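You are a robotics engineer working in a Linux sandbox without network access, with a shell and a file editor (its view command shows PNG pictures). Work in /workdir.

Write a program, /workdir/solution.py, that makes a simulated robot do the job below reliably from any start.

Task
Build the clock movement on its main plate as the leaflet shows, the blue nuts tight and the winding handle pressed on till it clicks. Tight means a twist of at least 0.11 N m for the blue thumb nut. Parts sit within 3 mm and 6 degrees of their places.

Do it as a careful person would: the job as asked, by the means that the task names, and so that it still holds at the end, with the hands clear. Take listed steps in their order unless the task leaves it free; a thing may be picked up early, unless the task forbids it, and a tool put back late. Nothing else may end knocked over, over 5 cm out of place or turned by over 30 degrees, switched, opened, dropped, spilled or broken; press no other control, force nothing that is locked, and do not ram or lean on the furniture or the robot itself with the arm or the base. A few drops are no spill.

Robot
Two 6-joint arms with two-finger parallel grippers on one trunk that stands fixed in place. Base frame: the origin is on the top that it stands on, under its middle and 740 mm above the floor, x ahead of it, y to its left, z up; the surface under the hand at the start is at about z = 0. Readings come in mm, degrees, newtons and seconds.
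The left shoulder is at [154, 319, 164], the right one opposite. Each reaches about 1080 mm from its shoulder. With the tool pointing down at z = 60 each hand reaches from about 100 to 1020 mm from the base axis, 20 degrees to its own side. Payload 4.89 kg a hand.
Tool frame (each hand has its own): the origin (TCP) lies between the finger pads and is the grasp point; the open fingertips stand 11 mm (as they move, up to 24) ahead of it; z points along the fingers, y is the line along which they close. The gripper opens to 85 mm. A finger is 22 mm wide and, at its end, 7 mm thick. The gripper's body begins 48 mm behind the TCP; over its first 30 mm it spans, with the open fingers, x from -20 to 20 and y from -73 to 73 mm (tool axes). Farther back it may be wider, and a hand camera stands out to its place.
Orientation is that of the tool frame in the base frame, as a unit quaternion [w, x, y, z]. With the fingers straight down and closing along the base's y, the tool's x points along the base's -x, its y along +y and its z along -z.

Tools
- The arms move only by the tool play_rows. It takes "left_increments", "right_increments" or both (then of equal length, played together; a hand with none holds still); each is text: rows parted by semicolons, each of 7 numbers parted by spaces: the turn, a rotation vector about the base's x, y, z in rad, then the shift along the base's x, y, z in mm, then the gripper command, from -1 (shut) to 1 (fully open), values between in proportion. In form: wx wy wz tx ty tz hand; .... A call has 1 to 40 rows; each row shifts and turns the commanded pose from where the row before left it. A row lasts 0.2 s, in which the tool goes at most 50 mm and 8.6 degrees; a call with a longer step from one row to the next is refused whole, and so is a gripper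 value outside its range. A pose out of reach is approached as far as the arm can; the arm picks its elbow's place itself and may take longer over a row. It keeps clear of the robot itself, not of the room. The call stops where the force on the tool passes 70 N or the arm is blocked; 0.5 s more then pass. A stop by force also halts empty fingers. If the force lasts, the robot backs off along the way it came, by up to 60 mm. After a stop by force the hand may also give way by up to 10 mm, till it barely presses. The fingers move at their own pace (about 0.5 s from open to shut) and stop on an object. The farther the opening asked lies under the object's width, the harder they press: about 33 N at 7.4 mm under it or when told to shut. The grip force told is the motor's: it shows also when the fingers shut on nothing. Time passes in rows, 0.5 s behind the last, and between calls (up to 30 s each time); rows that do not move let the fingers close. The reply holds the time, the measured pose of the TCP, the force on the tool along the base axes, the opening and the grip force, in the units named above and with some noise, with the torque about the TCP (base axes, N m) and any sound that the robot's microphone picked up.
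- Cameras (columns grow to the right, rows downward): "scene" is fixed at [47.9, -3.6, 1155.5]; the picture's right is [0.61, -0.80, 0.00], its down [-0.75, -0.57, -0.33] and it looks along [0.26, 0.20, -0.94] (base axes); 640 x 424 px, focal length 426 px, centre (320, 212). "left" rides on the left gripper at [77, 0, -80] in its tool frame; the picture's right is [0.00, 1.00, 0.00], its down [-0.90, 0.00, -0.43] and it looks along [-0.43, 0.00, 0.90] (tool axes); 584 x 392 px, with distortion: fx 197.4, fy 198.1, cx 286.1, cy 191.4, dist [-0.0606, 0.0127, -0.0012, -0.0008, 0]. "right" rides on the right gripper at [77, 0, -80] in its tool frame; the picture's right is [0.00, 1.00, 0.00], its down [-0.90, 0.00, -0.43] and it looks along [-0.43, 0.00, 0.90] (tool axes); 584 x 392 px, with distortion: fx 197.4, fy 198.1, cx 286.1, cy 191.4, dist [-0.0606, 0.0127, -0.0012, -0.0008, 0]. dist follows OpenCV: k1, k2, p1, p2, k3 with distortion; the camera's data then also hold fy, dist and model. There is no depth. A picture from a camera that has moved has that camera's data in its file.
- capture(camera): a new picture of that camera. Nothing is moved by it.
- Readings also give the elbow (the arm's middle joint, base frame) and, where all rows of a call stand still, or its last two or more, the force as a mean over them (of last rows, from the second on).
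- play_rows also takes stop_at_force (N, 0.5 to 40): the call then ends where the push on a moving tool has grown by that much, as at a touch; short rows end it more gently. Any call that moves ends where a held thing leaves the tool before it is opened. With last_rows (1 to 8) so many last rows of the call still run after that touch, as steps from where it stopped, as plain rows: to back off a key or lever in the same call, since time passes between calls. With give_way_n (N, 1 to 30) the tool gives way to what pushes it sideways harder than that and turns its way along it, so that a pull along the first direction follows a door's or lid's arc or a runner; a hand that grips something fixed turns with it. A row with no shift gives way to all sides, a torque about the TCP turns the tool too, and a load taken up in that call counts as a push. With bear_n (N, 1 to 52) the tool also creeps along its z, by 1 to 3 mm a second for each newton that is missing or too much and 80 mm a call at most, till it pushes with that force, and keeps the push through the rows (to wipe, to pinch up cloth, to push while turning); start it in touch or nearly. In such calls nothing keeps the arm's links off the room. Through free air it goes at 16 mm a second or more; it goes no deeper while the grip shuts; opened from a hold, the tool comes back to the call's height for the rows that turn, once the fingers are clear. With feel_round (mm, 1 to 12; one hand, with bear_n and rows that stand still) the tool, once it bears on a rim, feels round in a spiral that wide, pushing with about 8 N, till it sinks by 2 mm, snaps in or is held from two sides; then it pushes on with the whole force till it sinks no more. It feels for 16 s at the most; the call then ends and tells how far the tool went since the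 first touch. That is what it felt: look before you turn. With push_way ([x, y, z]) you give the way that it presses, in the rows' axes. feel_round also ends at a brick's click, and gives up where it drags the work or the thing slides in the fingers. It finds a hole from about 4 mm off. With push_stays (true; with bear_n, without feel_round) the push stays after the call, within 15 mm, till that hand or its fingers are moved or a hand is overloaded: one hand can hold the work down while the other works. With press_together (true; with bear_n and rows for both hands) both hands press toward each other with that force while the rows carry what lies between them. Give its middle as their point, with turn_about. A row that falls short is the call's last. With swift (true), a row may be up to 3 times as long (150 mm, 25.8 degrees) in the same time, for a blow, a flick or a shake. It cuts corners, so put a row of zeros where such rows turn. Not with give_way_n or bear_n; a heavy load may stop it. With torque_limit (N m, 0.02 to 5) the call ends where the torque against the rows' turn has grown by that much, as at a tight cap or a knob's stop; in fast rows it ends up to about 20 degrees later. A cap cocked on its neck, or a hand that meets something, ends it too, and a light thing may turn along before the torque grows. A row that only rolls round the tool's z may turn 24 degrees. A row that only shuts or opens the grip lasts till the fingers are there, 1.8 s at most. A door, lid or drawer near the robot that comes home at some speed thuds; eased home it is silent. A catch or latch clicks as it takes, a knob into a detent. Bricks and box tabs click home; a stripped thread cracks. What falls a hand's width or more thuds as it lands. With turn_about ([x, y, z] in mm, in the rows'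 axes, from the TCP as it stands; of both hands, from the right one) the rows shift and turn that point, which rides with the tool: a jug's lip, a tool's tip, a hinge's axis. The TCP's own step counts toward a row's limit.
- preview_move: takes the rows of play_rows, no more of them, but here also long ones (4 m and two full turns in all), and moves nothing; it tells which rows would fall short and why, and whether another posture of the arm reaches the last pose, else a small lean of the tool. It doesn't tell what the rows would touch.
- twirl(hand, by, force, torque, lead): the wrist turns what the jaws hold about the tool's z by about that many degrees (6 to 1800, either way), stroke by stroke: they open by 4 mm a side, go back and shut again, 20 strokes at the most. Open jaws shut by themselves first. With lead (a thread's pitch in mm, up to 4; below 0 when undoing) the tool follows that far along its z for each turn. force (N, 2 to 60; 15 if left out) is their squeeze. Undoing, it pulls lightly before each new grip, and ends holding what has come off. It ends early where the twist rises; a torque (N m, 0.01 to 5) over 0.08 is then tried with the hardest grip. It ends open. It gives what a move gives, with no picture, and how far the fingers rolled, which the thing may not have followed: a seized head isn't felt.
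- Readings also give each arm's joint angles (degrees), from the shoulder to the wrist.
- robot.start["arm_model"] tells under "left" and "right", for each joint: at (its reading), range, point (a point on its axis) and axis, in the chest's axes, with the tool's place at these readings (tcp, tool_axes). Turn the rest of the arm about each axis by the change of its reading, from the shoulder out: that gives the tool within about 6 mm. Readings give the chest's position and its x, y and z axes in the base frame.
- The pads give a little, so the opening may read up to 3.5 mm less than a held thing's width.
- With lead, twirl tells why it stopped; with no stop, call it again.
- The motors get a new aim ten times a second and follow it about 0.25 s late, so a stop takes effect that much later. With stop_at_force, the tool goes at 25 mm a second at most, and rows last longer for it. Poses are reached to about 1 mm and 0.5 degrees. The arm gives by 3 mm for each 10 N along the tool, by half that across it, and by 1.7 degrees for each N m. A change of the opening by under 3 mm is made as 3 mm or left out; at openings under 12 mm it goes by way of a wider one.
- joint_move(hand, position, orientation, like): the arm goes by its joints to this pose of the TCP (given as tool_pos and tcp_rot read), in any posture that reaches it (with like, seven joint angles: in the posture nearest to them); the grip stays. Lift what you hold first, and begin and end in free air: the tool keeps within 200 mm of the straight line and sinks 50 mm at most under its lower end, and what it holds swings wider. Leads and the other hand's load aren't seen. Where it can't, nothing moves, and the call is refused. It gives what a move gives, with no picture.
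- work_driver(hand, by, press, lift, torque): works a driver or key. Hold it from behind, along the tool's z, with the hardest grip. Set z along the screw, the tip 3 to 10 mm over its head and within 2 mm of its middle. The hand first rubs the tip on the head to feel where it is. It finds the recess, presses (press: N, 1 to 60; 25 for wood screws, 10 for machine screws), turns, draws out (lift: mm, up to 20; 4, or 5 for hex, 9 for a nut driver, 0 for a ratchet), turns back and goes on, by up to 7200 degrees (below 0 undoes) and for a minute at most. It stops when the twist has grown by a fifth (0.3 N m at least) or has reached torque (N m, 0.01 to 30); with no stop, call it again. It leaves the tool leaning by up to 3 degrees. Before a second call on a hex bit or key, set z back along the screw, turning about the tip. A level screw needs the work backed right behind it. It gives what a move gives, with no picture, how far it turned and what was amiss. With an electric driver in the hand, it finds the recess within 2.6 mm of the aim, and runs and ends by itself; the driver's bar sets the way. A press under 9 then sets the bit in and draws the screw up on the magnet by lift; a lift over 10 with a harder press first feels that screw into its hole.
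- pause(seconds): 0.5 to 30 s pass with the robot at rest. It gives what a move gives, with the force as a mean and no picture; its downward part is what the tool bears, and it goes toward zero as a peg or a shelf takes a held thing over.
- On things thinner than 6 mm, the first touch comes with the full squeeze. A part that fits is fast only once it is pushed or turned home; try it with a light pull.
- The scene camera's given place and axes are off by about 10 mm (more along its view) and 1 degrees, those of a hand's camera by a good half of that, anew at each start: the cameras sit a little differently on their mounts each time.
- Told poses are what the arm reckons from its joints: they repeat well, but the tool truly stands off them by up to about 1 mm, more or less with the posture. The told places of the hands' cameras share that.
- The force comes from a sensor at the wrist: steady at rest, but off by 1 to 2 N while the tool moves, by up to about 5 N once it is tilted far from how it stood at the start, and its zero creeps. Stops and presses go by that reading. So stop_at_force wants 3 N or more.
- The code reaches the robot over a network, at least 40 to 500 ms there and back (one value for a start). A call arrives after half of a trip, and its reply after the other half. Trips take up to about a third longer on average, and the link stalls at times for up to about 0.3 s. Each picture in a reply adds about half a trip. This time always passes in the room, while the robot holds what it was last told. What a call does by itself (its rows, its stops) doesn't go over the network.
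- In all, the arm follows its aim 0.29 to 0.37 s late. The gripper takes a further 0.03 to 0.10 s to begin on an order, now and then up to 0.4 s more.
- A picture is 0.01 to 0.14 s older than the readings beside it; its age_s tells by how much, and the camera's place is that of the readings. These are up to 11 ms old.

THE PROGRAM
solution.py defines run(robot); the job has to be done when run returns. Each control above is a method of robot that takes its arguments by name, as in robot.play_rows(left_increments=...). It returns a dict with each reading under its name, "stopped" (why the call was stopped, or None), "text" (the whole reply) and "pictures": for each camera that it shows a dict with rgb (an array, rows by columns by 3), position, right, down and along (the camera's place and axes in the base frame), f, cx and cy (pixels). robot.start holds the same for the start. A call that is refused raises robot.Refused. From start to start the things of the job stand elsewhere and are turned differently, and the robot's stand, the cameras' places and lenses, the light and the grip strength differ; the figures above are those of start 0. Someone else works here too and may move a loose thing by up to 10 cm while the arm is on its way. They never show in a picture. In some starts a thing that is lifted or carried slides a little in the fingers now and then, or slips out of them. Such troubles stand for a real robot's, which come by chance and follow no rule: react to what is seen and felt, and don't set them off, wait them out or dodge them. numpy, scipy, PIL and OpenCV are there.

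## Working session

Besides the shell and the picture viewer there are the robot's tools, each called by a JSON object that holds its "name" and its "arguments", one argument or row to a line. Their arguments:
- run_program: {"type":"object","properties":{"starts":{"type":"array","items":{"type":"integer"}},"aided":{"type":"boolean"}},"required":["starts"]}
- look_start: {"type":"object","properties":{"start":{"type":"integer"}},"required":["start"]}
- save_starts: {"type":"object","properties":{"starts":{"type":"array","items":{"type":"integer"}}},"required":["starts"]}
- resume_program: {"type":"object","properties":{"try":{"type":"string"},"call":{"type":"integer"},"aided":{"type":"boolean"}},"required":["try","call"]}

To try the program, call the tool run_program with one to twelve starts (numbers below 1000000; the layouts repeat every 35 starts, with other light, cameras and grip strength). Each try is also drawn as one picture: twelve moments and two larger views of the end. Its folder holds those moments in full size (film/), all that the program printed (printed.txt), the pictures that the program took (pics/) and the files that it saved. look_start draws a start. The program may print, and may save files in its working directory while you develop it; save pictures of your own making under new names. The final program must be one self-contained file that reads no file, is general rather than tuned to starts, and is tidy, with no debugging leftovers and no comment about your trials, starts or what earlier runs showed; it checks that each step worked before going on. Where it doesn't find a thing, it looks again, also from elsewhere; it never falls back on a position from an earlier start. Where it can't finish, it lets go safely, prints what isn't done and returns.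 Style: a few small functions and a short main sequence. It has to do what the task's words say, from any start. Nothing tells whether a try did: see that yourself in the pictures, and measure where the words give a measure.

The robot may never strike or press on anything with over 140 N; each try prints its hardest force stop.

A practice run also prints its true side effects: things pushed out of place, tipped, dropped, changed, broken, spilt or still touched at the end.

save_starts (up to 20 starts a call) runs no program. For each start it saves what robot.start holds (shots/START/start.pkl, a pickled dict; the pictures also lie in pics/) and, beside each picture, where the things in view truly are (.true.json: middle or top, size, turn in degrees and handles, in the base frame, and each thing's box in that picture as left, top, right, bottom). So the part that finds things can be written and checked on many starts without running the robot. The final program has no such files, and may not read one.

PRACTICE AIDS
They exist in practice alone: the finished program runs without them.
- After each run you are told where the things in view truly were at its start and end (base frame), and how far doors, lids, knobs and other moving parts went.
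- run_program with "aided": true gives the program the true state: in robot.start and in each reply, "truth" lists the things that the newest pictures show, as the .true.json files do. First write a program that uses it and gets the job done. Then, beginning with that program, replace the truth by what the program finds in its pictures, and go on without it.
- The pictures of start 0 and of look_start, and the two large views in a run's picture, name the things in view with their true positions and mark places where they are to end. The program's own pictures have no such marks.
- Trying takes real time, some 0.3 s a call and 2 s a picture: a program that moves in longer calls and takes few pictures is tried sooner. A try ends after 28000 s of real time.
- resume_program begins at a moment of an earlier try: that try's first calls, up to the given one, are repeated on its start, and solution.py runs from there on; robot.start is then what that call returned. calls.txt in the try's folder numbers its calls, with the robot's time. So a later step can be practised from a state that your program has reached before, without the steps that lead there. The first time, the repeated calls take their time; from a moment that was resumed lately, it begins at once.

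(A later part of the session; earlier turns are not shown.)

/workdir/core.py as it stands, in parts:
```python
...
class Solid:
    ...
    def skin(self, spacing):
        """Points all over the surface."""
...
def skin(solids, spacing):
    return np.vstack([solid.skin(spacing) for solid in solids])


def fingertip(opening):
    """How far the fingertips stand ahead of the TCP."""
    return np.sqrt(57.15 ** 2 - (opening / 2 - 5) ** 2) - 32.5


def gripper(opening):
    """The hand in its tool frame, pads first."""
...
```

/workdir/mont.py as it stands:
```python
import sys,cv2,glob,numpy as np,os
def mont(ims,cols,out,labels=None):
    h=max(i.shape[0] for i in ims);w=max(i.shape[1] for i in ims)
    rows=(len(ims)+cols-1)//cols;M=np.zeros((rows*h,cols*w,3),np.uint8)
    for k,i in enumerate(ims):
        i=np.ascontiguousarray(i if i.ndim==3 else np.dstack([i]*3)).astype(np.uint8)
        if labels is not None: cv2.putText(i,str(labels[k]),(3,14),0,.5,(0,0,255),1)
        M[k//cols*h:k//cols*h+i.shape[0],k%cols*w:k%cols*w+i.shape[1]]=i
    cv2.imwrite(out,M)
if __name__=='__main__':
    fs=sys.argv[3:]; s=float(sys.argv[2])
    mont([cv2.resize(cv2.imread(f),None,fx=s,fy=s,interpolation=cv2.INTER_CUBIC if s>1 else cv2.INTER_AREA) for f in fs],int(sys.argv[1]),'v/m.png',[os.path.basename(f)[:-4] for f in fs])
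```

```bash
cd /workdir; cat src/35_vision.py src/37_search.py
```

```text
# ---------------------------------------------------------------- seeing

# Each material's shades: their weight, and mean and spread of log(R/G), log(B/G) and log(G / the bench's G).
SHADES = [(MAT, 1.5, (-0.185, -0.21, -0.1), (0.02, 0.025, 0.3)),
          (WOOD, 1.0, (0.2, -0.33, 0.05), (0.02, 0.03, 0.2)),
          (WOOD, 0.3, (0.28, -0.45, -0.3), (0.03, 0.045, 0.25)),
          (WOOD, 0.15, (0.08, -0.29, 0.15), (0.07, 0.03, 0.2)),
          (WOOD, 0.15, (0.16, -0.4, -0.6), (0.12, 0.09, 0.3)),
          (BRASS, 0.35, (0.2, -0.69, -0.1), (0.03, 0.06, 0.25)),
          (BRASS, 0.15, (0.41, -1.17, -0.5), (0.04, 0.12, 0.35)),
          (BRASS, 0.45, (0.19, -0.86, -0.5), (0.1, 0.16, 0.3)),
          (BRASS, 0.07, (0.05, -0.36, 0.3), (0.05, 0.18, 0.2)),
          (COPPER, 0.6, (0.38, -0.5, -0.35), (0.05, 0.06, 0.3)),
          (COPPER, 0.3, (0.24, -0.36, -0.2), (0.08, 0.07, 0.3)),
          (COPPER, 0.1, (0.02, -0.12, 0.4), (0.03, 0.09, 0.15)),
          (STEEL, 0.5, (0, -0.02, -0.1), (0.025, 0.03, 0.5)),
          (STEEL, 0.5, (0.08, -0.22, -0.6), (0.13, 0.14, 0.35)),
          (BLUE, 0.5, (-0.47, 0.57, -0.9), (0.07, 0.06, 0.45)),
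          (BLUE, 0.5, (-0.22, 0.33, -0.9), (0.17, 0.17, 0.45))]


class View:
    """A hand camera's picture. The hand's mount corrects the camera's told place."""

    def __init__(self, picture, hand):
        self.hand, self.fingers = hand, placed(gripper(hand.width)[:-2], hand.pose + -hand.offset)
        axes = np.array([picture["right"], picture["down"], picture["along"]], float).T
        self.told = Pose(picture["position"], Rotation.from_matrix(axes).as_matrix())
        self.focal = np.array([picture["f"], picture.get("fy", picture["f"])])
        self.centre = np.array([picture["cx"], picture["cy"]])
        self.lens = np.array(picture.get("dist", np.zeros(5)), float)
        self.rgb = np.array(picture["rgb"], np.uint8)
        self.size = np.array(self.rgb.shape[1::-1])

    @property
    def pose(self):
        return self.told @ self.hand.mount + self.hand.offset

    def project(self, points):
        q = self.pose.local(points)
        depth = np.maximum(q[..., 2], 1e-3)
        x, y = np.clip(q[..., 0] / depth, -2, 2), np.clip(q[..., 1] / depth, -2, 2)
        k1, k2, p1, p2, k3 = self.lens
        r2 = x * x + y * y
        gain = 1 + r2 * (k1 + r2 * (k2 + r2 * k3))
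        bent = [x * gain + 2 * p1 * x * y + p2 * (r2 + 2 * x * x), y * gain + 2 * p2 * x * y + p1 * (r2 + 2 * y * y)]
        return np.stack(bent, -1) * self.focal + self.centre

    def rays(self, pixels):
        matrix = np.r_[np.c_[np.diag(self.focal), self.centre], [[0, 0, 1]]]
        flat = cv2.undistortPointsIter(np.reshape(pixels, (-1, 1, 2)).astype(float), matrix, self.lens, None, None,
                                       (cv2.TERM_CRITERIA_COUNT, 12, 0))[:, 0]
        return (np.c_[flat, np.ones(len(flat))] @ self.pose.R.T).reshape(*np.shape(pixels)[:-1], 3)

    def holds(self, pixels, border=3):
        return ((pixels > border) & (pixels < self.size - 1 - border)).all(-1)

    @property
    def own_hand(self):
        return placed(self.fingers, Pose(self.hand.offset))

    def slopes(self):
        """Gradients of brightness and of two colour differences, in hundredths."""
        mix = np.array([[0.33, 0.34, 0.33], [0.9, -0.9, 0], [0.45, 0.45, -0.9]], np.float32)
        image = cv2.GaussianBlur(np.float32(self.rgb) ** 0.7 @ mix.T, (0, 0), 0.6)
        return [np.int16(cv2.Scharr(image, -1, *order, scale=100 / 32)) for order in ((1, 0), (0, 1))]

    def contrast(self, pixels, normals):
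        dx, dy = (sample(slope, pixels, cv2.INTER_CUBIC) / 100 for slope in self.slopes)
        return np.linalg.norm(dx * normals[..., :1] + dy * normals[..., 1:], axis=-1)

    def chances(self):
        """The chance of each material at each pixel, in percent. The bench shows the camera's tint and exposure."""
        r, g, b = cv2.split(np.log(cv2.GaussianBlur(np.float32(self.rgb), (0, 0), 0.6) + 4))
        shades = np.dstack([r - g, b - g, g])
        errors = np.vstack([shades[g > 4] - np.float32(mean) for _, _, mean, _ in SHADES[:2]])
        errors = errors[np.abs(errors[:, :2]).max(1) < 0.1]
        shades = cv2.split(shades - (np.median(errors, axis=0) if len(errors) > 500 else np.float32([0, 0, 5])))
        density = np.full((6, *g.shape), 0.005, np.float32)
        for material, weight, mean, spread in SHADES:
            off = sum(np.square((shade - m) / s) for shade, m, s in zip(shades, mean, spread))
            density[material] += (1 + off / 8) ** -5.5 * float(weight / 14.4 / np.prod(spread))
        wood, mat = (cv2.blur(share, (41, 41)) for share in density[WOOD:] / density.sum(0))
        density[WOOD] *= np.clip(2.5 * wood / (wood + mat + 1e-3), 0.3, 1) ** 3
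        return np.uint8(np.dstack(100.5 * density / density.sum(0)))

    def evidence(self):
        """Log odds, in hundredths, for each material of the kit against the bench, where nothing explains it yet."""
        chances = np.float32(self.chances)
        return np.int16(100 * np.log((chances[..., :WOOD] + 10) / (chances[..., WOOD:].sum(-1, keepdims=True) + 10)))

    def dark_marks(self):
        """By what share each pixel is darker than its close surroundings."""
        red = np.float32(self.rgb[..., 0])
        return cv2.GaussianBlur(1 - red / (cv2.morphologyEx(red, cv2.MORPH_CLOSE, np.ones((9, 9))) + 1), (0, 0), 0.8)

    def silhouette(self, solids, grow):
        """The pixels that the solids cover, holes filled."""
        mask = np.zeros(self.rgb.shape[:2], np.uint8)
        for solid in solids:
            points = Solid(solid.pose, solid.half + grow, None, solid.is_round).skin(max(8, solid.half.max() / 8))
            seen = self.pose.local(points)
            points = points[(np.abs(seen[:, :2]) < (2.2, 1.6) * seen[:, 2:]).all(1)]
            if len(points):
                cv2.fillConvexPoly(mask, cv2.convexHull(np.int32(self.project(points).round())), 1)
        return mask > 0

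    def explain(self, solids, grow=1.5):
        """Takes away the evidence that known things account for."""
        self.evidence[self.silhouette(solids, grow)] = 0

    def explain_grey(self, solids):
        """Lets grey count as background where these solids are, so that parts still show against them."""
        mask = self.silhouette(solids, 2)
        self.evidence[mask] -= np.maximum(self.evidence[mask][:, [STEEL]], 0)


def sample(image, pixels, how=cv2.INTER_LINEAR):
    """The image at a 2-D array of pixel places."""
    return cv2.remap(image, np.float32(pixels), None, how)


def visible_edges(view, solids, screens=(), spacing=1.5):
    """Edge points of the solids that show in the view, with their pixels and normals in the picture."""
    eye = view.pose.p
    outlines = [solid.outline(eye, spacing) for solid in solids]
    points, tangents = (np.vstack(column) for column in zip(*outlines))
    owner = np.concatenate([np.full(len(own), i) for i, (own, _) in enumerate(outlines)])
    colour = np.array([solid.colour for solid in solids])[owner]
    pixels = view.project(points)
    shown = view.holds(pixels)
    for i, solid in enumerate(solids):
        shown &= solid.entry(eye, points - eye, -0.15) > 1
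        shown &= (owner == i) | (colour != solid.colour) | (solid.distance(points + 0.3 * unit(points - eye)) > -0.05)
    for solid in (*view.own_hand, *screens):
        shown &= solid.entry(eye, points - eye, 0.8) > 1
    along = view.project(points + 0.1 * tangents) - pixels
    return points[shown], pixels[shown], unit(along[shown, ::-1] * [1, -1])


def edge_offsets(view, pixels, normals, reach):
    """How far the picture's nearest strong edge lies from each point along its normal, and its weight."""
    steps = np.arange(-reach - 0.5, reach + 0.6, 0.5)
    profile = view.contrast(pixels[:, None] + steps[:, None] * normals[:, None], normals[:, None])
    before, here, after = profile[:, :-2], profile[:, 1:-1], profile[:, 2:]
    merit = (here > before) * (here >= after) * np.sqrt(here) * np.exp(-(steps[1:-1] / reach) ** 2)
    best = np.arange(len(pixels)), merit.argmax(1)
    before, here, after = before[best], here[best], after[best]
    fine = np.clip(0.25 * (after - before) / np.maximum(2 * here - before - after, 1e-6), -0.25, 0.25)
    return steps[1:-1][best[1]] + fine, (merit[best] > 0) * here ** 2 / (here ** 2 + 0.6)


def edge_equations(view, solids, origin, reach, screens, spacing):
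    """Rows (effect of a pose step about origin), pixel offsets and weights for one view."""
    points, pixels, normals = visible_edges(view, solids, screens, spacing)
    if len(points) == 0:
        return np.zeros((0, 6)), np.zeros(0), np.zeros(0)
    pull = np.stack([((view.project(points + 0.1 * e) - pixels) * normals).sum(1) * 10 for e in np.eye(3)], 1)
    return np.c_[pull, np.cross(points - origin, pull)], *edge_offsets(view, pixels, normals, reach)


def robust_step(rows, offsets, weights, reach, slack, strayed):
    """The step that best explains the offsets, while the total change stays near its slack."""
    step, prior = np.zeros(rows.shape[1]), 1 / np.square(slack)
    for scale in (reach, reach / 2, reach / 3.5, reach / 3.5):
        w = weights / (1 + ((offsets - rows @ step) / scale) ** 2) ** 2
        step = np.linalg.solve(rows.T * w @ rows + np.diag(prior), rows.T * w @ offsets - prior * strayed)
    return step


def fit_edges(shape, pose, views, slack, reaches=(4, 3, 2, 1.5, 1.5), screens=(), spacing=1.5, axes=np.eye(3)):
    """Moves the shape onto the views' edges; slack is how freely (mm, rad), along and about the axes."""
    start, basis = pose, np.kron(np.eye(2), axes)
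    for reach in reaches:
        solids = placed(shape, pose)
        equations = [edge_equations(view, solids, pose.p, reach, screens, spacing) for view in views]
        rows, offsets, weights = (np.concatenate(column) for column in zip(*equations))
        pose = pose.nudged(basis @ robust_step(rows @ basis, offsets, weights, reach, slack, start.step_to(pose) @ basis))
    return pose


def edge_support(shape, pose, views, screens=(), spacing=1.5):
    """The share of the shape's visible edges that the views bear out."""
    found = [edge_equations(view, placed(shape, pose), pose.p, 2, screens, spacing)[1:] for view in views]
    offsets, weights = (np.concatenate(column) for column in zip(*found))
    return float((weights * np.exp(-(offsets / 0.9) ** 2)).sum() / (len(offsets) + 5))


def picture_shift(view, solids, reach):
    """The pixel shift that lays the solids' edges best on the picture's."""
    _, pixels, normals = visible_edges(view, solids, spacing=3)
    shifts = np.array(list(itertools.product(range(-reach, reach + 1), repeat=2)))
    if len(pixels) == 0:
        return np.zeros(2)
    strength = view.contrast(pixels[::2, None] + shifts, normals[::2, None])
    return shifts[(strength / (strength + 2)).sum(0).argmax()]


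def align(hand, plate, views, reaches):
    """Moves the camera's mount and the plate's pose together onto the edges; returns the latter."""
    slack = np.array([30, 30, 0.02, 0.004, 0.004, 0.2, 8, 8, 8, 0.02, 0.02, 0.02])
    for reach in reaches:
        solids, equations = placed(PLATE, plate), []
        for view in views:
            rows, offsets, weights = edge_equations(view, solids, view.pose.p, reach, (), 3)
            if reach > 6:
                offsets = visible_edges(view, solids, spacing=3)[2] @ picture_shift(view, solids, reach)
                weights = np.full(len(offsets), 0.1)
            on_plate = np.c_[rows[:, :3], rows[:, 3:] + np.cross(view.pose.p - plate.p, rows[:, :3])]
            on_mount = -np.c_[rows[:, :3] @ view.told.R, rows[:, 3:] @ view.told.R]
            equations.append((np.c_[on_plate, on_mount], offsets, weights / 10))
        strayed = np.r_[0, 0, plate.p[2], Pose().step_to(Pose(R=swing(UP, plate.axis)))[3:], np.zeros(6)]
        step = robust_step(*(np.concatenate(column) for column in zip(*equations)), reach, slack, strayed)
        plate, hand.mount = plate.nudged(step[:6]), hand.mount.nudged(step[6:])
    return plate


def calibrate(hand, plate, views):
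    """Finds the hand camera's true mount; returns the plate's pose as that hand sees it."""
    found = []
    for depth in (0, -8, 8, -16, 16, -24, 24):
        hand.mount = Pose((0, 0, depth))
        pose = align(hand, plate, views, (18, 8, 5, 4, 3, 2, 2))
        found.append((edge_support(PLATE, pose, views, spacing=3), pose, hand.mount))
        if found[-1][0] > 0.58:
            break
    _, pose, hand.mount = max(found, key=lambda item: item[0])
    return align(hand, pose, views, (2, 2, 1.5, 1.5, 1.5))


def ground_plan(view, points):
    """The likeliest material at a 2-D array of points; -1 where they are out of view."""
    pixels = view.project(points)
    materials = sample(np.uint8(view.chances.argmax(-1)), pixels, cv2.INTER_NEAREST)
    return np.where(view.holds(pixels), materials.astype(int), -1)


def spot_plate(view):
    """The plate's rough pose, as a grey oblong with the mat all round it, or None."""
    x, y = np.meshgrid(np.arange(-600, 600, 3), np.arange(-450, 450, 3))
    found = []
    for yaw in range(-120, -59, 3):
        ground = Pose((*view.pose.p[:2], 0), turn(UP, yaw))
        plan = ground_plan(view, ground(np.dstack([x, y, 0 * x + 12])))
        inner, whole, rim = (cv2.boxFilter(np.float32(plan == material), -1, size, normalize=False)
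                             for material, size in ((STEEL, (75, 47)), (MAT, (75, 47)), (MAT, (85, 57))))
        merit = (inner - whole) / (75 * 47) + (rim - whole) / (85 * 57 - 75 * 47)
        best = np.unravel_index(merit.argmax(), merit.shape)
        found.append((merit[best], Pose(ground((x[best], y[best], 0)), ground.R)))
    merit, pose = max(found, key=lambda item: item[0])
    return pose if merit > 1.15 else None
# ---------------------------------------------------------------- finding the parts

TILE, SLIDE, FAR = 24, 10, 220.0


def sphere(count):
    """Directions spread evenly, from the top down."""
    z, a = 1 - (2 * np.arange(count) + 1) / count, 2.39996 * np.arange(count)
    return np.c_[np.sqrt(1 - z * z) * np.cos(a), np.sqrt(1 - z * z) * np.sin(a), z]


class Kind:
    """A kind of part: its shape, the ways it may lie, and small pictures of it from any side."""

    def __init__(self, name):
        self.name, self.shape = name, SHAPES[name]
        self.skin = skin(self.shape, 2.5)
        self.is_flat, self.is_round = name in HOLES, name not in (*HOLES, "fork", "handle")
        self.middle = (self.skin.min(0) + self.skin.max(0)) / 2
        self.radius = np.linalg.norm(self.skin - self.middle, axis=1).max()
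        self.step = 2 * self.radius / TILE
        self.colours = sorted({solid.colour for solid in self.shape})
        most = 0 if self.is_flat else {"pillar": 95, "nut": 180, "ratchet": 180}.get(name, 130)
< truncated lines 278-279 >
...0] if self.is_round else range(0, 180 if name == "handle" else 360, 8 if self.is_flat else 30)
        self.ways = np.array([swing(UP, axis) @ turn(UP, spin) for axis in axes for spin in spins])
        self.heights = -((self.skin - self.middle) @ self.ways[:, 2].T).min(0)

    @functools.cache
    def tile(self, key):
        """How much of each cell each colour covers, with the part's z and x axes along these in the camera's axes."""
        axes = frame(key[:3], key[3:] or (0.3, 0.91, 0.1))
        u, v = np.meshgrid(*[(np.arange(2 * TILE) - TILE + 0.5) * self.step / 2] * 2)
        colours = paint(self.shape, self.middle - FAR * axes[2], np.dstack([u, v, 0 * u + FAR]) @ axes)
        return np.uint8([(colours == colour).reshape(TILE, 2, TILE, 2).sum((1, 3)) for colour in self.colours]).ravel()

    def tiles(self, camera, ways):
        seen = camera.T @ ways
        keys = seen[..., 2] if self.is_round else np.c_[seen[..., 2], seen[..., 0]]
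        keys = np.round(keys * (7 if self.is_round or self.is_flat else 3)).astype(int)
        return np.float32([self.tile(tuple(key)) for key in keys.tolist()]) / 4


KINDS = {name: Kind(name) for name in SHAPES}


def paint(solids, eye, rays, screens=()):
    """The colour that each ray meets first."""
    nearest, colours = np.min([solid.entry(eye, rays) for solid in screens], axis=0, initial=np.inf), NOTHING
    for solid in solids:
        depth = solid.entry(eye, rays)
        nearest, colours = np.minimum(nearest, depth), np.where(depth < nearest, solid.colour, colours)
    return colours


def window(view, centre, count, step, screens=()):
    """A camera turned to the centre, a square of points that faces it there, and the evidence at these."""
    camera = Pose(view.pose.p, frame(centre - view.pose.p, UP))
    u, v = np.meshgrid(*[(np.arange(count) - count / 2 + 0.5) * step] * 2)
    points = centre + np.dstack([u, v]) @ camera.R[:, :2].T
    evidence = sample(view.evidence, view.project(points)) / np.float32(100)
    for solid in screens:
        hidden = solid.entry(camera.p, points - camera.p) < 1
        evidence[hidden] = np.maximum(evidence[hidden], 0)
    return camera, points, np.dstack([evidence, 0.8 * np.maximum(evidence[..., STEEL], 0)])


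def best_views(views, point, screens, count=6):
    """The nearest views, from different places, in which nothing hides the point."""
    chosen = []
    for view in sorted(views, key=lambda view: np.linalg.norm(view.pose.p - point)):
        eye = view.pose.p
        if (len(chosen) < count and view.pose.local(point)[2] > 30 and view.holds(view.project(point), 12)
                and all(np.linalg.norm(eye - other.pose.p) > 25 for other in chosen)
                and all(solid.entry(eye, point - eye, 1) > 1 for solid in (*view.own_hand, *screens))):
            chosen.append(view)
    return chosen


def guesses(kind, place, floors, views, screens):
    """Poses near the place in which the kind's colours agree with the views, each with its score, best first."""
    shifts = np.array(list(itertools.product(range(-6, 7), range(-6, 7)))) * kind.step
    middles = np.array([(*(place[:2] + shift), floor) for shift in shifts for floor in floors], np.float32)
    middles = middles + np.float32(kind.heights[:, None, None] * UP)
    centre, total = np.r_[place[:2], np.mean(floors) + kind.heights.mean()], 0
    for view in views:
        camera, _, evidence = window(view, centre, 2 * (TILE + 2 * SLIDE), kind.step / 2, screens)
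        evidence = cv2.resize(evidence, None, fx=0.5, fy=0.5, interpolation=cv2.INTER_AREA)[..., kind.colours]
        cuts = np.lib.stride_tricks.sliding_window_view(evidence, (TILE, TILE), (0, 1))
        scores = kind.tiles(camera.R, kind.ways) @ cuts.reshape((2 * SLIDE + 1) ** 2, -1).T
        seen = np.float32(middles - camera.p) @ np.float32(camera.R)
        cells = seen[..., :2] / seen[..., 2:] * np.linalg.norm(centre - camera.p) / kind.step
        cells = np.clip(cells + SLIDE + 0.5, 0, 2 * SLIDE).astype(int)
        total = total + np.take_along_axis(scores, cells[..., 1] * (2 * SLIDE + 1) + cells[..., 0], 1)
    scores, spots = total.max(1) * kind.step ** 2 / len(views), total.argmax(1)
    for i in np.argsort(-scores):
        pose = Pose(middles[i, spots[i]] - kind.ways[i] @ kind.middle, kind.ways[i])
        if all(solid.distance(pose(kind.skin[::7])).min() > -4 for solid in screens):
            yield scores[i], pose


class Part:
    """A part of the kit where it is believed to be."""

    def __init__(self, kind, pose):
        self.kind, self.pose = kind, pose
        self.score = self.purity = self.support = 0.0
        self.views, self.screens = [], []

    @property
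    def solids(self):
        return placed(self.kind.shape, self.pose)

    @property
    def middle(self):
        return self.pose(self.kind.middle)

    @property
    def bottom(self):
        return self.pose(self.kind.skin)[:, 2].min()

    def judge(self, views, screens):
        """Notes the evidence that the part accounts for, in all and per area, and how well its edges agree."""
        kind, solids, score, area = self.kind, self.solids, 0.0, 50
        for view in views:
            camera, points, evidence = window(view, self.middle, 64, kind.radius / 30)
            colours = paint(solids, camera.p, points - camera.p, screens)
            found = np.take_along_axis(evidence, colours[..., None], 2)[colours != NOTHING]
            score, area = score + found.sum(), area + np.count_nonzero(found)
        self.score, self.purity = score * (kind.radius / 30) ** 2 / len(views), score / area
        self.support = edge_support(kind.shape, self.pose, views, screens)
        self.views, self.screens = views, screens
        return self

    def is_plain(self):
        return self.is_upright and self.kind.name != "fork" and self.support > (0.62 if self.kind.name == "barrel" else 0.53)

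    def is_real(self, least):
        return self.support > least and self.purity > 0.4 and self.score > 70

    @property
    def merit(self):
        likely = 1.15 if self.is_upright else 1 if self.pose.tilt < 125 else 0.8
        return self.score * self.support * likely * np.interp(self.bottom, (-5, -2), (0.5, 1))

    @property
    def is_upright(self):
        return self.pose.tilt < 1

    def fit(self, views, screens, reaches=(4, 3, 2, 1.5, 1.5)):
        """Lays the part on the views' edges, and stands it upright where that fits as well."""
        kind = self.kind
        shape, pose = placed(kind.shape, Pose(-kind.middle)), Pose(self.middle, self.pose.R)
        pose = fit_edges(shape, pose, views, (6, 6, 4, 0.25, 0.25, 0.25), reaches, screens)
        if kind.name == "pillar" and pose.tilt > 90:
            pose = pose @ Pose(R=DOWN)
        if pose.tilt < (3 if kind.is_flat else 130 / kind.radius):
            level = Pose(pose.p, swing(pose.axis, UP) @ pose.R)
            level = fit_edges(shape, level, views, (3, 3, 3, 1e-5, 1e-5, 0.2), (2, 1.5), screens)
            if edge_support(shape, level, views, screens) > edge_support(shape, pose, views, screens) - 0.04:
                pose = level
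        self.pose = pose @ Pose(-kind.middle)
        return self.judge(views, screens)

    def polished(self):
        """The best fit among those that start from small turns of this one."""
        best, pivot = self, self.kind.skin.mean(0)
        for degrees, first, spins in ((14, 0, (30, 120)), (7, 30, (8, 120))):
            turns = [turn(heading(first + a), degrees) for a in range(0, 360, 60)]
            turns += [turn(UP, sign * spin) for spin in spins for sign in (-1, 1) if not self.kind.is_round]
            poses = [best.pose @ Pose(pivot - R @ pivot, R) for R in turns]
            fits = [Part(self.kind, pose).fit(self.views, self.screens, (6, 4, 3, 2, 1.5, 1.5)) for pose in poses]
            best = max([best] + fits, key=lambda part: part.support * part.merit)
        return best


def distinct(kind, scored, count):
    """The first of the guesses that differ clearly in their turn, and the first upright one."""
    chosen, columns = [], slice(2 if kind.is_round else 0, 3)
    for score, pose in scored:
        if len(chosen) < count and all((pose.R * other.R)[:, columns].sum(0).min() < 0.8 for _, other in chosen):
            chosen.append((score, pose))
        elif pose.axis[2] == 1 and all(other.axis[2] < 1 for _, other in chosen):
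            chosen.insert(1, (score, pose))
    return chosen


def identify(kinds, place, views, screens):
    """A list with the part of one of these kinds that the views most likely show near the place, if any."""
    floors = (PLATE_TOP,) if screens and distance(screens, np.r_[place[:2], 24]) < 0 else (0, 7)
    options = {kind: distinct(kind, guesses(kind, place, (*floors, 18) if kind.is_flat else floors, views, screens),
                              30 if kind.name == "nut" else 6) for kind in kinds}
    firsts = sorted(((score, kind, pose) for kind in kinds for score, pose in options[kind][:2] if score > 40),
                    key=lambda trial: -trial[0])
    parts = [Part(kind, pose).fit(views, screens) for score, kind, pose in firsts[:4] if score > 0.5 * firsts[0][0]]
    best = max(parts, key=lambda part: part.merit, default=None)
    if best and best.support > 0.25 and not (best.is_upright and best.support > 0.52):
        parts += [Part(best.kind, pose).fit(views, screens) for _, pose in options[best.kind][1:]]
        best = max(parts, key=lambda part: part.merit).fit(views, screens)
    return [best] if best else []


def hot_spots(views, grid):
    """Places over the grid of floor points where the views agree on something unexplained, strongest first."""
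    total, count = np.zeros((2, 4, *grid.shape[:2]), np.float32)
    for view in views:
        strongest = np.float32(view.evidence.max(-1))
        heat, known = (cv2.GaussianBlur(image, (0, 0), 2.5)
                       for image in (np.maximum(strongest, 0) / 230, np.float32(strongest != 0)))
        for level, height in enumerate((6, 16, 27, 38)):
            points = grid + height * UP
            pixels, weight = view.project(points), np.exp(-np.sum((points - view.pose.p) ** 2, -1) / 300 ** 2)
            total[level] += weight * sample(heat, pixels)
            count[level] += weight * sample(known, pixels)
    heat = total / (count + 0.25)
    top = heat.max(0)
    rows, columns = np.nonzero((top == ndimage.maximum_filter(top, 7)) & (top > 0.2))
    spots = grid[rows, columns] + np.take((6, 16, 27, 38), heat.argmax(0)[rows, columns])[:, None] * UP
    return list(spots[np.argsort(-top[rows, columns])])


def discover(wanted, views, grid, screens, hunches=()):
    """Those of the wanted kinds (a list with repeats) that the views show over the grid or near the hunches."""
    wanted, found = list(wanted), []

    def around(point):
        return best_views(views, point, screens), [solid for solid in screens if solid.distance(point) < 80]

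    for least in (0.48, 0.36):
        candidates = [Part(part.kind, part.pose).fit(*around(part.middle)) for part in hunches
                      if part.kind in wanted and around(part.middle)[0]]
        for spot in hot_spots(views, grid)[:10 + 2 * len(wanted)] if wanted else ():
            sure = [solid for part in candidates if part.support > 0.5 and part.purity > 0.5 for solid in part.solids]
            if len(around(spot)[0]) > 1 and not (sure and distance(sure, spot) < 12):
                candidates += identify(set(wanted), spot, *around(spot))
        for part in sorted(candidates, key=lambda part: -part.merit):
            if part.kind in wanted and part.judge(part.views, part.screens).is_real(least):
                wanted.remove(part.kind)
                found.append(part if part.is_plain() else part.polished())
                for view in views:
                    view.explain(found[-1].solids)
    return found


class Floor:
    """The bench round the plate: the boards on it, their pegs, and how much bare room there is round each place."""

    def __init__(self, plate, views):
        self.corner = Pose(plate((-420, -305, 0)) * (1, 1, 0), frame(UP, plate.R[:, 0]))
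        x, y = np.meshgrid(np.arange(0, 870, 3), np.arange(0, 557, 3))
        self.grid = self.corner(np.dstack([x, y, 0 * x]))
        mat, wood, marks, seen = np.zeros((4, *x.shape))
        for view in views:
            plan, pixels = ground_plan(view, self.grid + 4 * UP), view.project(self.grid + 14 * UP)
            weight = np.exp(-np.sum((self.grid - view.pose.p) ** 2, -1) / 200 ** 2) * (plan >= 0)
            weight *= sample(np.uint8(view.silhouette(view.own_hand, 2)), pixels) == 0
            mat, wood, seen = mat + weight * (plan == MAT), wood + weight * (plan == WOOD), seen + weight
            marks += weight * np.sqrt(sample(view.dark_marks(), pixels))
        marks /= seen + 0.05
        on_mat = (y < 527) & (np.abs(plate.local(self.grid)[..., :2]) > (115, 74)).any(-1)
        self.boards = self.oblongs(on_mat & (wood > mat))
        pegs = self.grid[(marks == ndimage.maximum_filter(marks, 9)) & (marks > 0.3)]
        self.pegs = [drum(6, 0, 19, at=peg[:2]) for peg in pegs if self.inside(peg) > 12]
        bare = on_mat & (mat + wood > 0.6 * seen + 0.01) & (marks < 0.27) & (np.abs(self.inside(self.grid)) > 3)
        self.room = 3 * ndimage.distance_transform_edt(np.pad(bare, 1))[1:-1, 1:-1]

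    def oblongs(self, mask):
        """A block for each large patch of the mask."""
        mask, disc = np.uint8(ndimage.binary_fill_holes(mask)), cv2.getStructuringElement(cv2.MORPH_ELLIPSE, (13, 13))
        patches, count = ndimage.label(cv2.morphologyEx(mask, cv2.MORPH_OPEN, disc))
        blocks = []
        for k in range(count):
            points = self.grid[mask & cv2.dilate(np.uint8(patches == k + 1), np.ones((7, 7))) > 0]
            spans = {yaw: np.percentile(points @ turn(UP, yaw), (2, 98), axis=0) for yaw in np.arange(0, 90, 0.5)}
            yaw = min(spans, key=lambda yaw: np.prod((spans[yaw][1] - spans[yaw][0])[:2]))
            x, y, _ = (spans[yaw].mean(0) + (spans[yaw] - spans[yaw].mean(0)) / 0.96).T
            blocks.append(block(x, y, (-100, BOARD_TOP)).moved(Pose(R=turn(UP, yaw))))
        return blocks

    def inside(self, points):
        """How far the points lie inside a board's outline; negative outside."""
        return -np.min([board.distance(points * (1, 1, 0) - 46 * UP) for board in self.boards], axis=0, initial=99)

    def gap(self, points):
        """How high the points are over the bench or a board, whose edges count as slopes."""
        return points[..., 2] - np.interp(self.inside(points), (-3.5, -1.5), (0, BOARD_TOP))

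    def around(self, centre, reach):
        column, row = np.int32(self.corner.local(centre)[:2] / 3)
        rows, columns = (np.unique(np.clip(np.arange(k - reach // 3, k + reach // 3), 0, n - 1))
                         for k, n in zip((row, column), self.room.shape))
        return self.grid[np.ix_(rows, columns)]
```

```bash
cd /workdir; cat build.sh pl.py pd.py fake.py det.py sv.py; cat solution.py
```

```text
#!/bin/bash
cd /workdir; python3 - <<'P'
import glob
open('core.py','w').write('\n\n'.join(open(f).read() for f in sorted(glob.glob('src/*.py'))))
P
"""offline planner test"""
from sv import *
from fake import Fake
import fake,time,sys
def mk(n):
    plate,floor,P=pickle.load(open(f'v/cell{n}.pkl','rb')); cell=Cell(Fake(fake.start(n))); cell.set_plate(plate); cell.floor=floor
    cell.parts=[Part(KINDS[k],p) for k,p in P]; cell.use(cell.hands[0]); return cell
def one(n):
    cell=mk(n); out=[]; t=time.time(); worst=(0,'')
    for name,seat,entry in STEPS:
        seat=cell.plate@seat
        for k in range(5):
            parts=sorted([p for p in cell.parts if p.kind.name==name],key=lambda p:(not p.is_upright,np.linalg.norm(p.middle-cell.hand.pose.p)))
            if not parts: break
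            plan=next(filter(None,(best_plan(cell,p,seat) for p in parts)),None)
            if not plan: out.append(f'NOPLAN {name} t{parts[0].pose.tilt:.0f} {parts[0].middle.round()}'); cell.parts.remove(parts[0]); break
            cell.use(plan.hand); part=plan.part; plan=reachable_plan(cell,part,seat)
            if not plan: out.append(f'UNREACH {name}'); continue
            tool=part.pose@plan.grip.tool
            cell.go(tool); cell.go(plan.goal@plan.grip.tool)
            if not plan.is_seat: out.append('%s%s t%d>%d w%d s%d/%d c%.0f'%(name[:4],plan.hand.side[0].upper(),part.pose.tilt,plan.goal.tilt,plan.grip.width,180-tool.tilt,180-(plan.goal@plan.grip.tool).tilt,plan.cost))
            part.pose=plan.goal if plan.goal.tilt<170 else plan.goal@Pose((0,0,44),DOWN)
            if plan.is_seat:
                worst=max(worst,(round(plan.cost,1),name)); cell.parts.remove(part); cell.built.append(part); break
    return f'{n} {time.time()-t:.0f}s {worst} '+' | '.join(out)
if __name__=='__main__':
    for r in pool(one,[int(a) for a in sys.argv[1:]] or range(35)): print(r,flush=True)
"""why no plan: pd.py n,kind,x,y ... ; draws the neighbourhood"""
from pl import *
ims=[]
for a in sys.argv[1:]:
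    n,k,x,y=a.split(','); cell=mk(int(n)); part=min((p for p in cell.parts if p.kind.name==k),key=lambda p:np.hypot(p.middle[0]-int(x),p.middle[1]-int(y)))
    print(a,part.middle.round(),part.pose.axis.round(2),'bottom %.1f'%part.bottom,[(p.kind.name,round(float(distance(p.solids,part.middle)))) for p in cell.parts if p is not part and distance(p.solids,part.middle)<70])
    for h in cell.hands:
        P=Planner(cell,h,part); res=[]; C=collections.Counter()
        for cost,hold,spin,lean,op in P.ways(range(-170,181,10)):
            for tilt,extra in RESTS[k].items():
                if abs(lean+tilt)<MOST_SLANT:
                    c,g=P.grip(hold,spin,lean,op,tilt)
                    if g is None: C['floor/own']+=1; continue
                    T=part.pose@g.tool
                    if c==np.inf:
                        f,r=(T(p) for p in hand_skin(round(op)))
                        C['arm' if not cell.arm_fits(h,T,P.obstacles) else 'low' if r[:,2].min()<13 else 'furn' if gap(np.vstack([f,r]),cell.furniture+cell.body,23)<8.6 else 'rest' if gap(r,P.obstacles,19)<4.6 else 'fingers']+=1
                    else: res.append((round(c+cost+extra+((lean+tilt)/45)**2,1),hold.width,round(spin),lean,op,tilt,round(180-T.tilt)))
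        print('  ',h.side,dict(C),len(res),[tuple(map(float,r)) for r in sorted(res)[:3]])
    d=load(int(n)); v=best_views(d.views,part.middle,cell.main_plate[1:3],1)[0]; r=int(70*197/v.pose.local(part.middle)[2])
    ims.append(cv2.resize(overlay(v,part.solids,part.middle,r,3,2),(360,360),interpolation=cv2.INTER_AREA))
ims+=[0*ims[0]]*(-len(ims)%4)
cv2.imwrite('v/m.png',np.vstack([np.hstack(ims[i:i+4]) for i in range(0,len(ims),4)]))
"""kinematic stand-in for the robot (offline planning tests)"""
import pickle,numpy as np
from core import *
class Fake:
    class Refused(Exception): pass
    def __init__(s,start):
        s.start=start; s.state={k:v for k,v in start.items() if k.startswith(('left_','right_'))}; s.lk={h:Linkage(start,h) for h in('left','right')}
        s.rows=0; s.previews=0; s.trace=[]
    def pose(s,h):
        w,x,y,z=s.state[h+'_tcp_rot']; return Pose(s.state[h+'_tool_pos'],Rotation.from_quat([x,y,z,w]).as_matrix())
    def steps(s,k):
        h='left' if 'left_increments' in k else 'right'
        r=np.array([[float(v) for v in t.split()] for t in k[h+'_increments'].split(';')]); p=s.pose(h); out=[]
        for v in r: p=p.nudged(np.r_[v[3:6],v[:3]]); out.append(p)
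        return h,out,r[-1,6]
    def play_rows(s,**k):
        h,ps,g=s.steps(k); p=ps[-1]; s.rows+=len(ps); s.trace+=[(h,q) for q in ps]
        s.state[h+'_tool_pos']=list(p.p); s.state[h+'_tcp_rot']=list(np.roll(Rotation.from_matrix(p.R).as_quat(),1)); s.state[h+'_grip_width']=(g+1)*42.5
        return dict(s.state,stopped=None)
    def preview_move(s,**k):
        h,ps,g=s.steps(k); s.previews+=1; o='left' if h=='right' else 'right'
        for p in ps:
            w=p.p-242*p.axis
            if s.lk[h].links(s.lk[h].posture(p)) is None: return dict(text='reach')
            if p.p[2]<300 and (np.linalg.norm((p.p-s.lk[h].foot)[:2])<224 and p.axis[2]<-.95 or np.linalg.norm((p.p-s.lk[o].foot)[:2])<140 or np.linalg.norm(p.p[:2])<100): return dict(text='guard')
        return dict(text='every row is in reach')
    def capture(s,camera):
        return dict(pictures={camera:s.start['pictures'][camera]})
def start(n): return pickle.load(open(f'shots/{n}/start.pkl','rb'))
"""offline: stock-taking on survey data -> v/cell{n}.pkl"""
from sv import *
from fake import Fake
import time,sys,collections
def mkcell(d):
    cell=Cell(Fake(d.start)); cell.set_plate(d.plate); return cell
def one(n):
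    d=load(n); t=time.time(); cell=mkcell(d); V=[v for v in d.views if v.tag in('cal','survey')]
    cell.floor=Floor(cell.plate,V); F=take_stock(cell,V,cell.floor.grid); out=[]
    cell.floor.pegs=[peg for peg in cell.floor.pegs if all(distance(part.solids, peg.pose.p + 5 * UP) > 12 for part in cell.parts)]
    miss=[k.name for k in missing(cell)]; used=set(); S=hot_spots(V,cell.floor.grid) if miss else []
    for k,tt in things(d):
        c=np.array(tt['centre']); P=[p for p in F if p.kind.name==k]
        p=min(P,key=lambda p:np.linalg.norm(p.middle-c),default=None)
        if p is None or np.linalg.norm(p.middle-c)>25:
            out.append('%s@%d,%d rank %s'%(k,*c[:2],[i for i,s in enumerate(S) if np.linalg.norm((s-c)[:2])<25][:1])); continue
        e=np.linalg.norm(p.middle-c if k!='fork' else p.pose((-4.6,0,21))-c); tl=p.pose.tilt; used.add(id(p))
        if e>(3.5 if k not in HOLES else 9) or abs(tl-tt['tilt'])>6: out.append('%s@%d,%d e%.1f t%d/%d su%.2f'%(k,*c[:2],e,tl,tt['tilt'],p.support))
    ex=['%s t%d %.2f'%(p.kind.name,p.pose.tilt,p.support) for p in F if id(p) not in used and (not p.is_upright or p.support<.5)]
    pickle.dump((d.plate,cell.floor,[(p.kind.name,p.pose) for p in F]),open(f'v/cell{n}.pkl','wb'))
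    return '%d %ds pegs %d MISS %s BAD %s X %s'%(n,time.time()-t,len(cell.floor.pegs),miss,out,ex)
if __name__=='__main__':
    for r in pool(one,[int(a) for a in sys.argv[1:]] or range(35)): print(r,flush=True)
"""load survey data"""
from dv import *
def load(n):
    f=sorted(glob.glob(f'runs/0[12]*_start{n}/survey.pkl'))[-1]; d=pickle.load(open(f,'rb')); H={}
    for s,(a,b,c,e) in d['hands'].items():
        h=fakehand(); h.mount=Pose(a,b); h.plate=Pose(c,e); h.side=s; H[s]=h
    V=[]
    for cam,pic,p,R,w,tag in d['log']:
        h=H[cam]; h.pose=Pose(p,R); h.width=w; v=View(pic,h); v.tag=tag; V.append(v)
    for h in H.values(): h.offset=(H['left'].plate.p-h.plate.p)*(1,1,0)-h.plate.p[2]*UP
    return types.SimpleNamespace(views=V,hands=H,truth=d['truth'],start=d['start'],plate=H['left'].plate+H['left'].offset)
KIND={'mainspring barrel':'barrel','centre wheel':'centre','third wheel':'third','fourth wheel':'fourth','escape wheel':'escape','pallet fork':'fork','balance wheel':'balance','ratchet wheel':'ratchet','barrel bridge':'barrel bridge','train bridge':'train bridge','brass pillar':'pillar','blue thumb nut':'nut','winding handle':'handle'}
def things(d): return [(KIND[t['name']],t) for t in d.truth if t['name'] in KIND]
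def pool(f,xs):
    from multiprocessing import Pool
    cv2.setNumThreads(1)
    with Pool(2) as p:
        yield from p.imap(f,xs)
def depthmap(v,solids,grow=0.):
    D=np.full(v.rgb.shape[:2],np.inf,np.float32); L=np.full(D.shape,-1)
    if not hasattr(v,'allrays'): v.allrays=v.rays(np.dstack(np.meshgrid(np.arange(584),np.arange(392)))).astype(np.float32)
    for s in solids:
        c=s.pose((s.half+grow)*np.array(list(itertools.product((-1,1),repeat=3))))
        if (v.pose.local(c)[:,2]<20).any(): w=np.s_[:,:]
        else:
            px=v.project(c); a=np.clip(px.min(0).astype(int)-6,0,v.size); b=np.clip(px.max(0).astype(int)+7,0,v.size); w=np.s_[a[1]:b[1],a[0]:b[0]]
            if (b<=a).any(): continue
        e=s.entry(v.pose.p,v.allrays[w],grow); m=e<D[w]; D[w][m]=e[m]; L[w][m]=-2 if s.colour is None else s.colour
    return D,L
BODY=STAND+[drum(156,0,235,at=(60,y)) for y in(420,-420)]
def evim(v):
    e=v.evidence/230.; col=np.array([[0,220,255],[0,0,255],[255,255,255],[255,80,0]],float)
    m=e.max(-1,keepdims=True); return np.uint8(np.clip(np.where(m>0,60+col[e.argmax(-1)]*m*.8,60+60*m),0,255))
import sys,time,pickle,types; sys.path.insert(0,'/workdir')
from core import *
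np.set_printoptions(precision=2,suppress=True,linewidth=200)
def run(robot):
    t0=time.time(); truth={}
    log=[]; tag=['find']
    class Rec:
        def __getattr__(s,n): return getattr(robot,n)
        def capture(s,camera):
            r=robot.capture(camera=camera); h=cell.hand
            log.append((camera,r['pictures'][camera],h.pose.p,h.pose.R,h.width,tag[0]))
            for t in r.get('truth',[]): truth[t['name'],tuple(np.round(np.array(t['centre'])/6))]=t
            return r
    cell=Cell(Rec()); L,R=cell.hands; out=[]
    try:
        plate=find_plate(cell)
        for h in (L,R):
            tag[0]='cal'; v=measure_plate(cell,h,plate); plate=h.plate
            out.append((h.plate.p.round(1).tolist(),round(edge_support(PLATE,h.plate,v,spacing=3),2),len(v)))
            tag[0]='survey'; survey_views(cell,h)
        things=[t for t in truth.values() if 'leaflet' not in t['name'] and 'plate' not in t['name']]
        cell.parts=[types.SimpleNamespace(solids=[drum(50,0,52,at=t['centre'][:2])]) for t in things if 'bridge' not in t['name']]
        odd=[t for t in things if t['tilt']>8]
        odd.sort(key=lambda t:cell.by_ease(np.array(t['centre']))[0] is L)
        for t in odd:
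            cell.use(cell.by_ease(np.array(t['centre']))[0]); tag[0]='close %s %d %d'%(t['name'],*t['centre'][:2])
            close_views(cell,np.array(t['centre'],float))
        print(out,len(things),int(time.time()-t0))
    finally:
        pickle.dump(dict(log=log,truth=list(truth.values()),start=robot.start,hands={h.side:(h.mount.p,h.mount.R,h.plate.p,h.plate.R) for h in cell.hands if h.plate}),open('survey.pkl','wb'))
```

```bash
cd /workdir; export OMP_NUM_THREADS=1 OPENBLAS_NUM_THREADS=1; ./build.sh; python3 -c "
from core import *
np.set_printoptions(precision=1,suppress=True)
for o in (0,12,27,50,85):
    print(o,fingertip(o))
    for s in gripper(o): print('  ',s.bounds, s.skin(7)[:,2].max())
"; cat dv.py
```

```text
0 24.43085718659082
   [-11.   -7.  -12.6  11.    0.   24.4] 24.43085718659082
   [-11.    0.  -12.6  11.    7.   24.4] 24.43085718659082
   [-10.  -14.  -17.6  10.   -6.   19.4] 19.43085718659082
   [-15.  -33.  -32.6  15.    0.  -15.6] -15.56914281340918
   [-18.  -68.5 -74.7  18.  -19.5 -15.9] -15.859467519165463
   [-20.  -20.  -80.6  20.   -1.  -17. ] -17.010311964884902
   [-10.    6.  -17.6  10.   14.   19.4] 19.43085718659082
   [-15.    0.  -32.6  15.   33.  -15.6] -15.56914281340918
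   [-18.   19.5 -74.7  18.   68.5 -15.9] -15.859467519165463
   [-20.    1.  -80.6  20.   20.  -17. ] -17.010311964884902
   [ -20.  -42. -103.   20.   42.  -48.] -48.0
   [ -38.5  -38.5 -150.    38.5   38.5 -101. ] -101.0
   [ -58.  -18. -126.  -30.   18.  -85.] -85.0
   [  40.  -17. -122.  100.   17.  -82.] -82.0
12 24.64125042384004
   [-11.  -13.  -12.4  11.   -6.   24.6] 24.64125042384004
   [-11.    6.  -12.4  11.   13.   24.6] 24.64125042384004
   [-10.  -20.  -17.4  10.  -12.   19.6] 19.64125042384004
   [-15.  -39.  -32.4  15.   -6.  -15.4] -15.358749576159958
   [-18.  -70.1 -77.6  18.  -25.1 -16.3] -16.313995913623657
   [-20.  -21.  -80.1  20.   -6.  -17.2] -17.247016362673058
   [-10.   12.  -17.4  10.   20.   19.6] 19.64125042384004
   [-15.    6.  -32.4  15.   39.  -15.4] -15.358749576159958
   [-18.   25.1 -77.6  18.   70.1 -16.3] -16.313995913623657
   [-20.    6.  -80.1  20.   21.  -17.2] -17.247016362673058
   [ -20.  -42. -103.   20.   42.  -48.] -48.0
   [ -38.5  -38.5 -150.    38.5   38.5 -101. ] -101.0
   [ -58.  -18. -126.  -30.   18.  -85.] -85.0
   [  40.  -17. -122.  100.   17.  -82.] -82.0
27 24.014356583084265
   [-11.  -20.5 -13.   11.  -13.5  24. ] 24.014356583084265
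   [-11.   13.5 -13.   11.   20.5  24. ] 24.014356583084265
   [-10.  -27.5 -18.   10.  -19.5  19. ] 19.014356583084265
   [-15.  -46.5 -33.   15.  -13.5 -16. ] -15.985643416915735
   [-18.  -72.  -81.3  18.  -32.2 -17.8] -17.75625468826935
   [-20.  -28.4 -81.   20.   -6.1 -17. ] -17.03507569330074
   [-10.   19.5 -18.   10.   27.5  19. ] 19.014356583084265
   [-15.   13.5 -33.   15.   46.5 -16. ] -15.985643416915735
   [-18.   32.2 -81.3  18.   72.  -17.8] -17.75625468826935
   [-20.    6.1 -81.   20.   28.4 -17. ] -17.03507569330074
   [ -20.  -42. -103.   20.   42.  -48.] -48.0
   [ -38.5  -38.5 -150.    38.5   38.5 -101. ] -101.0
   [ -58.  -18. -126.  -30.   18.  -85.] -85.0
   [  40.  -17. -122.  100.   17.  -82.] -82.0
50 21.036179355646965
   [-11. -32. -16.  11. -25.  21.] 21.036179355646965
   [-11.  25. -16.  11.  32.  21.] 21.036179355646965
   [-10. -39. -21.  10. -31.  16.] 16.036179355646965
   [-15. -58. -36.  15. -25. -19.] -18.963820644353035
   [-18.  -74.7 -87.   18.  -43.3 -21.9] -21.93524486834761
   [-20.  -39.6 -82.2  20.   -6.4 -18.7] -18.71778105554714
   [-10.  31. -21.  10.  39.  16.] 16.036179355646965
   [-15.  25. -36.  15.  58. -19.] -18.963820644353035
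   [-18.   43.3 -87.   18.   74.7 -21.9] -21.93524486834761
   [-20.    6.4 -82.2  20.   39.6 -18.7] -18.71778105554714
   [ -20.  -42. -103.   20.   42.  -48.] -48.0
   [ -38.5  -38.5 -150.    38.5   38.5 -101. ] -101.0
   [ -58.  -18. -126.  -30.   18.  -85.] -85.0
   [  40.  -17. -122.  100.   17.  -82.] -82.0
85 10.626239112633044
   [-11.  -49.5 -26.4  11.  -42.5  10.6] 10.626239112633044
   [-11.   42.5 -26.4  11.   49.5  10.6] 10.626239112633044
   [-10.  -56.5 -31.4  10.  -48.5   5.6] 5.626239112633044
   [-15.  -75.5 -46.4  15.  -42.5 -29.4] -29.373760887366956
   [-18.  -78.5 -95.8  18.  -60.5 -34.1] -34.112147499269
   [-20.  -56.  -84.3  20.   -7.5 -27.1] -27.098970767804808
   [-10.   48.5 -31.4  10.   56.5   5.6] 5.626239112633044
   [-15.   42.5 -46.4  15.   75.5 -29.4] -29.373760887366956
   [-18.   60.5 -95.8  18.   78.5 -34.1] -34.112147499269
   [-20.    7.5 -84.3  20.   56.  -27.1] -27.098970767804808
   [ -20.  -42. -103.   20.   42.  -48.] -48.0
   [ -38.5  -38.5 -150.    38.5   38.5 -101. ] -101.0
   [ -58.  -18. -126.  -30.   18.  -85.] -85.0
   [  40.  -17. -122.  100.   17.  -82.] -82.0
"""offline helpers"""
import json,glob,pickle,types,os
from core import *
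from mont import mont
np.set_printoptions(precision=2,suppress=True,linewidth=160)
def fakehand(x=None):
    h=types.SimpleNamespace(mount=Pose(),pose=None,width=85.,offset=np.zeros(3))
    if x is not None: h.mount=Pose(x[3:6],Rotation.from_rotvec(x[:3]).as_matrix())
    return h
def pngview(f,hand,width=85.):
    c=json.load(open(f[:-4]+'.json'));c['rgb']=cv2.imread(f)[:,:,::-1]
    A=np.array([c['right'],c['down'],c['along']]).T;N=np.array([[0,1,0],[-.9026,0,-.4305],[-.4305,0,.9026]]).T
    R=A@N.T;hand.pose=Pose(c['position']-R@[77,0,-79.5],R);hand.width=width
    v=View(c,hand);v.name=os.path.basename(f)[:3];return v
def overlay(v,solids,centre=None,r=40,sc=4,spacing=1.5,screens=(),raw=False):
    im=v.rgb[:,:,::-1];o=np.zeros(2,int)
    if centre is not None:
        o=np.round(v.project(centre)).astype(int)-r
        im=cv2.getRectSubPix(np.ascontiguousarray(im),(2*r+1,2*r+1),tuple(map(float,o+r)))
    im=cv2.resize(im,None,fx=sc,fy=sc,interpolation=cv2.INTER_CUBIC)
    if not raw and len(solids):
        p,px,n=visible_edges(v,solids,screens,spacing)
        for q in (px-o+.5)*sc-.5: cv2.circle(im,tuple(np.round(q*16).astype(int)),10,(255,0,255),-1,cv2.LINE_AA,4)
    return im
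def dimfit(make,par,groups,reaches=(3,2,2,1.5,1.5,1.5),spacing=2,mount=None,sig=None,quiet=False):
    """groups: list of [pose, views, slack6]; fits named dims (and poses, and mount of hand)"""
    names=list(par);x=np.array([par[n] for n in names],float);x0=x.copy();n=len(x);G=len(groups)
    for reach in reaches:
        base=make(dict(zip(names,x)));pert=[make(dict(zip(names,x+.05*e))) for e in np.eye(n)]
        A=[];B=[];W=[]
        for gi,(pose,views,sl) in enumerate(groups):
            sol=placed(base,pose)
            for v in views:
                pts,px,nr=visible_edges(v,sol,(),spacing)
                if not len(pts): continue
                rows,off,w=edge_equations(v,sol,pose.p,reach,(),spacing)
                allp=[s.outline(v.pose.p,spacing)[0] for s in sol];own=np.concatenate([np.full(len(a),i) for i,a in enumerate(allp)]);allp=np.vstack(allp)
                from scipy.spatial import cKDTree
                own=own[cKDTree(allp).query(pts)[1]]
                J=np.zeros((len(pts),n+6*G+6));J[:,n+6*gi:n+6*gi+6]=rows
                if mount is not None:
                    J[:,-6:]=-np.c_[rows[:,:3]@v.told.R,(rows[:,3:]+np.cross(pose.p-v.pose.p,rows[:,:3]))@v.told.R]
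                for i,s in enumerate(sol):
                    m=own==i
                    if not m.any(): continue
                    loc=s.pose.local(pts[m]);inner=s.is_round&(np.hypot(loc[:,0],loc[:,1])<s.half[0]-.01)
                    for k in range(n):
                        t=pert[k][i];b=base[i]
                        if np.array_equal(t.half,b.half) and np.array_equal(t.pose.p,b.pose.p) and t.bore==b.bore and np.array_equal(t.pose.R,b.pose.R): continue
                        l=loc*t.half/b.half
                        if s.bore: l[inner,:2]=loc[inner,:2]*t.bore/b.bore
                        J[m,k]=(((pose@t.pose)(l)-pts[m])*rows[m,:3]).sum(1)/.05
                A.append(J);B.append(off);W.append(w)
        slack=np.r_[[(sig or {}).get(k,2.) for k in names],np.concatenate([g[2] for g in groups]),[5,5,5,.02,.02,.02]]
        st=robust_step(np.vstack(A),np.concatenate(B),np.concatenate(W),reach,slack,np.r_[x-x0,np.zeros(6*G+6)])
        x+=st[:n]
        for gi,g in enumerate(groups): g[0]=g[0].nudged(st[n+6*gi:n+6*gi+6])
        if mount is not None: mount.mount=mount.mount.nudged(st[-6:])
    out={k:round(float(v),2) for k,v in zip(names,x)}
    if not quiet: print(out,[(g[0].p,round(g[0].tilt,1)) for g in groups])
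    return out
```

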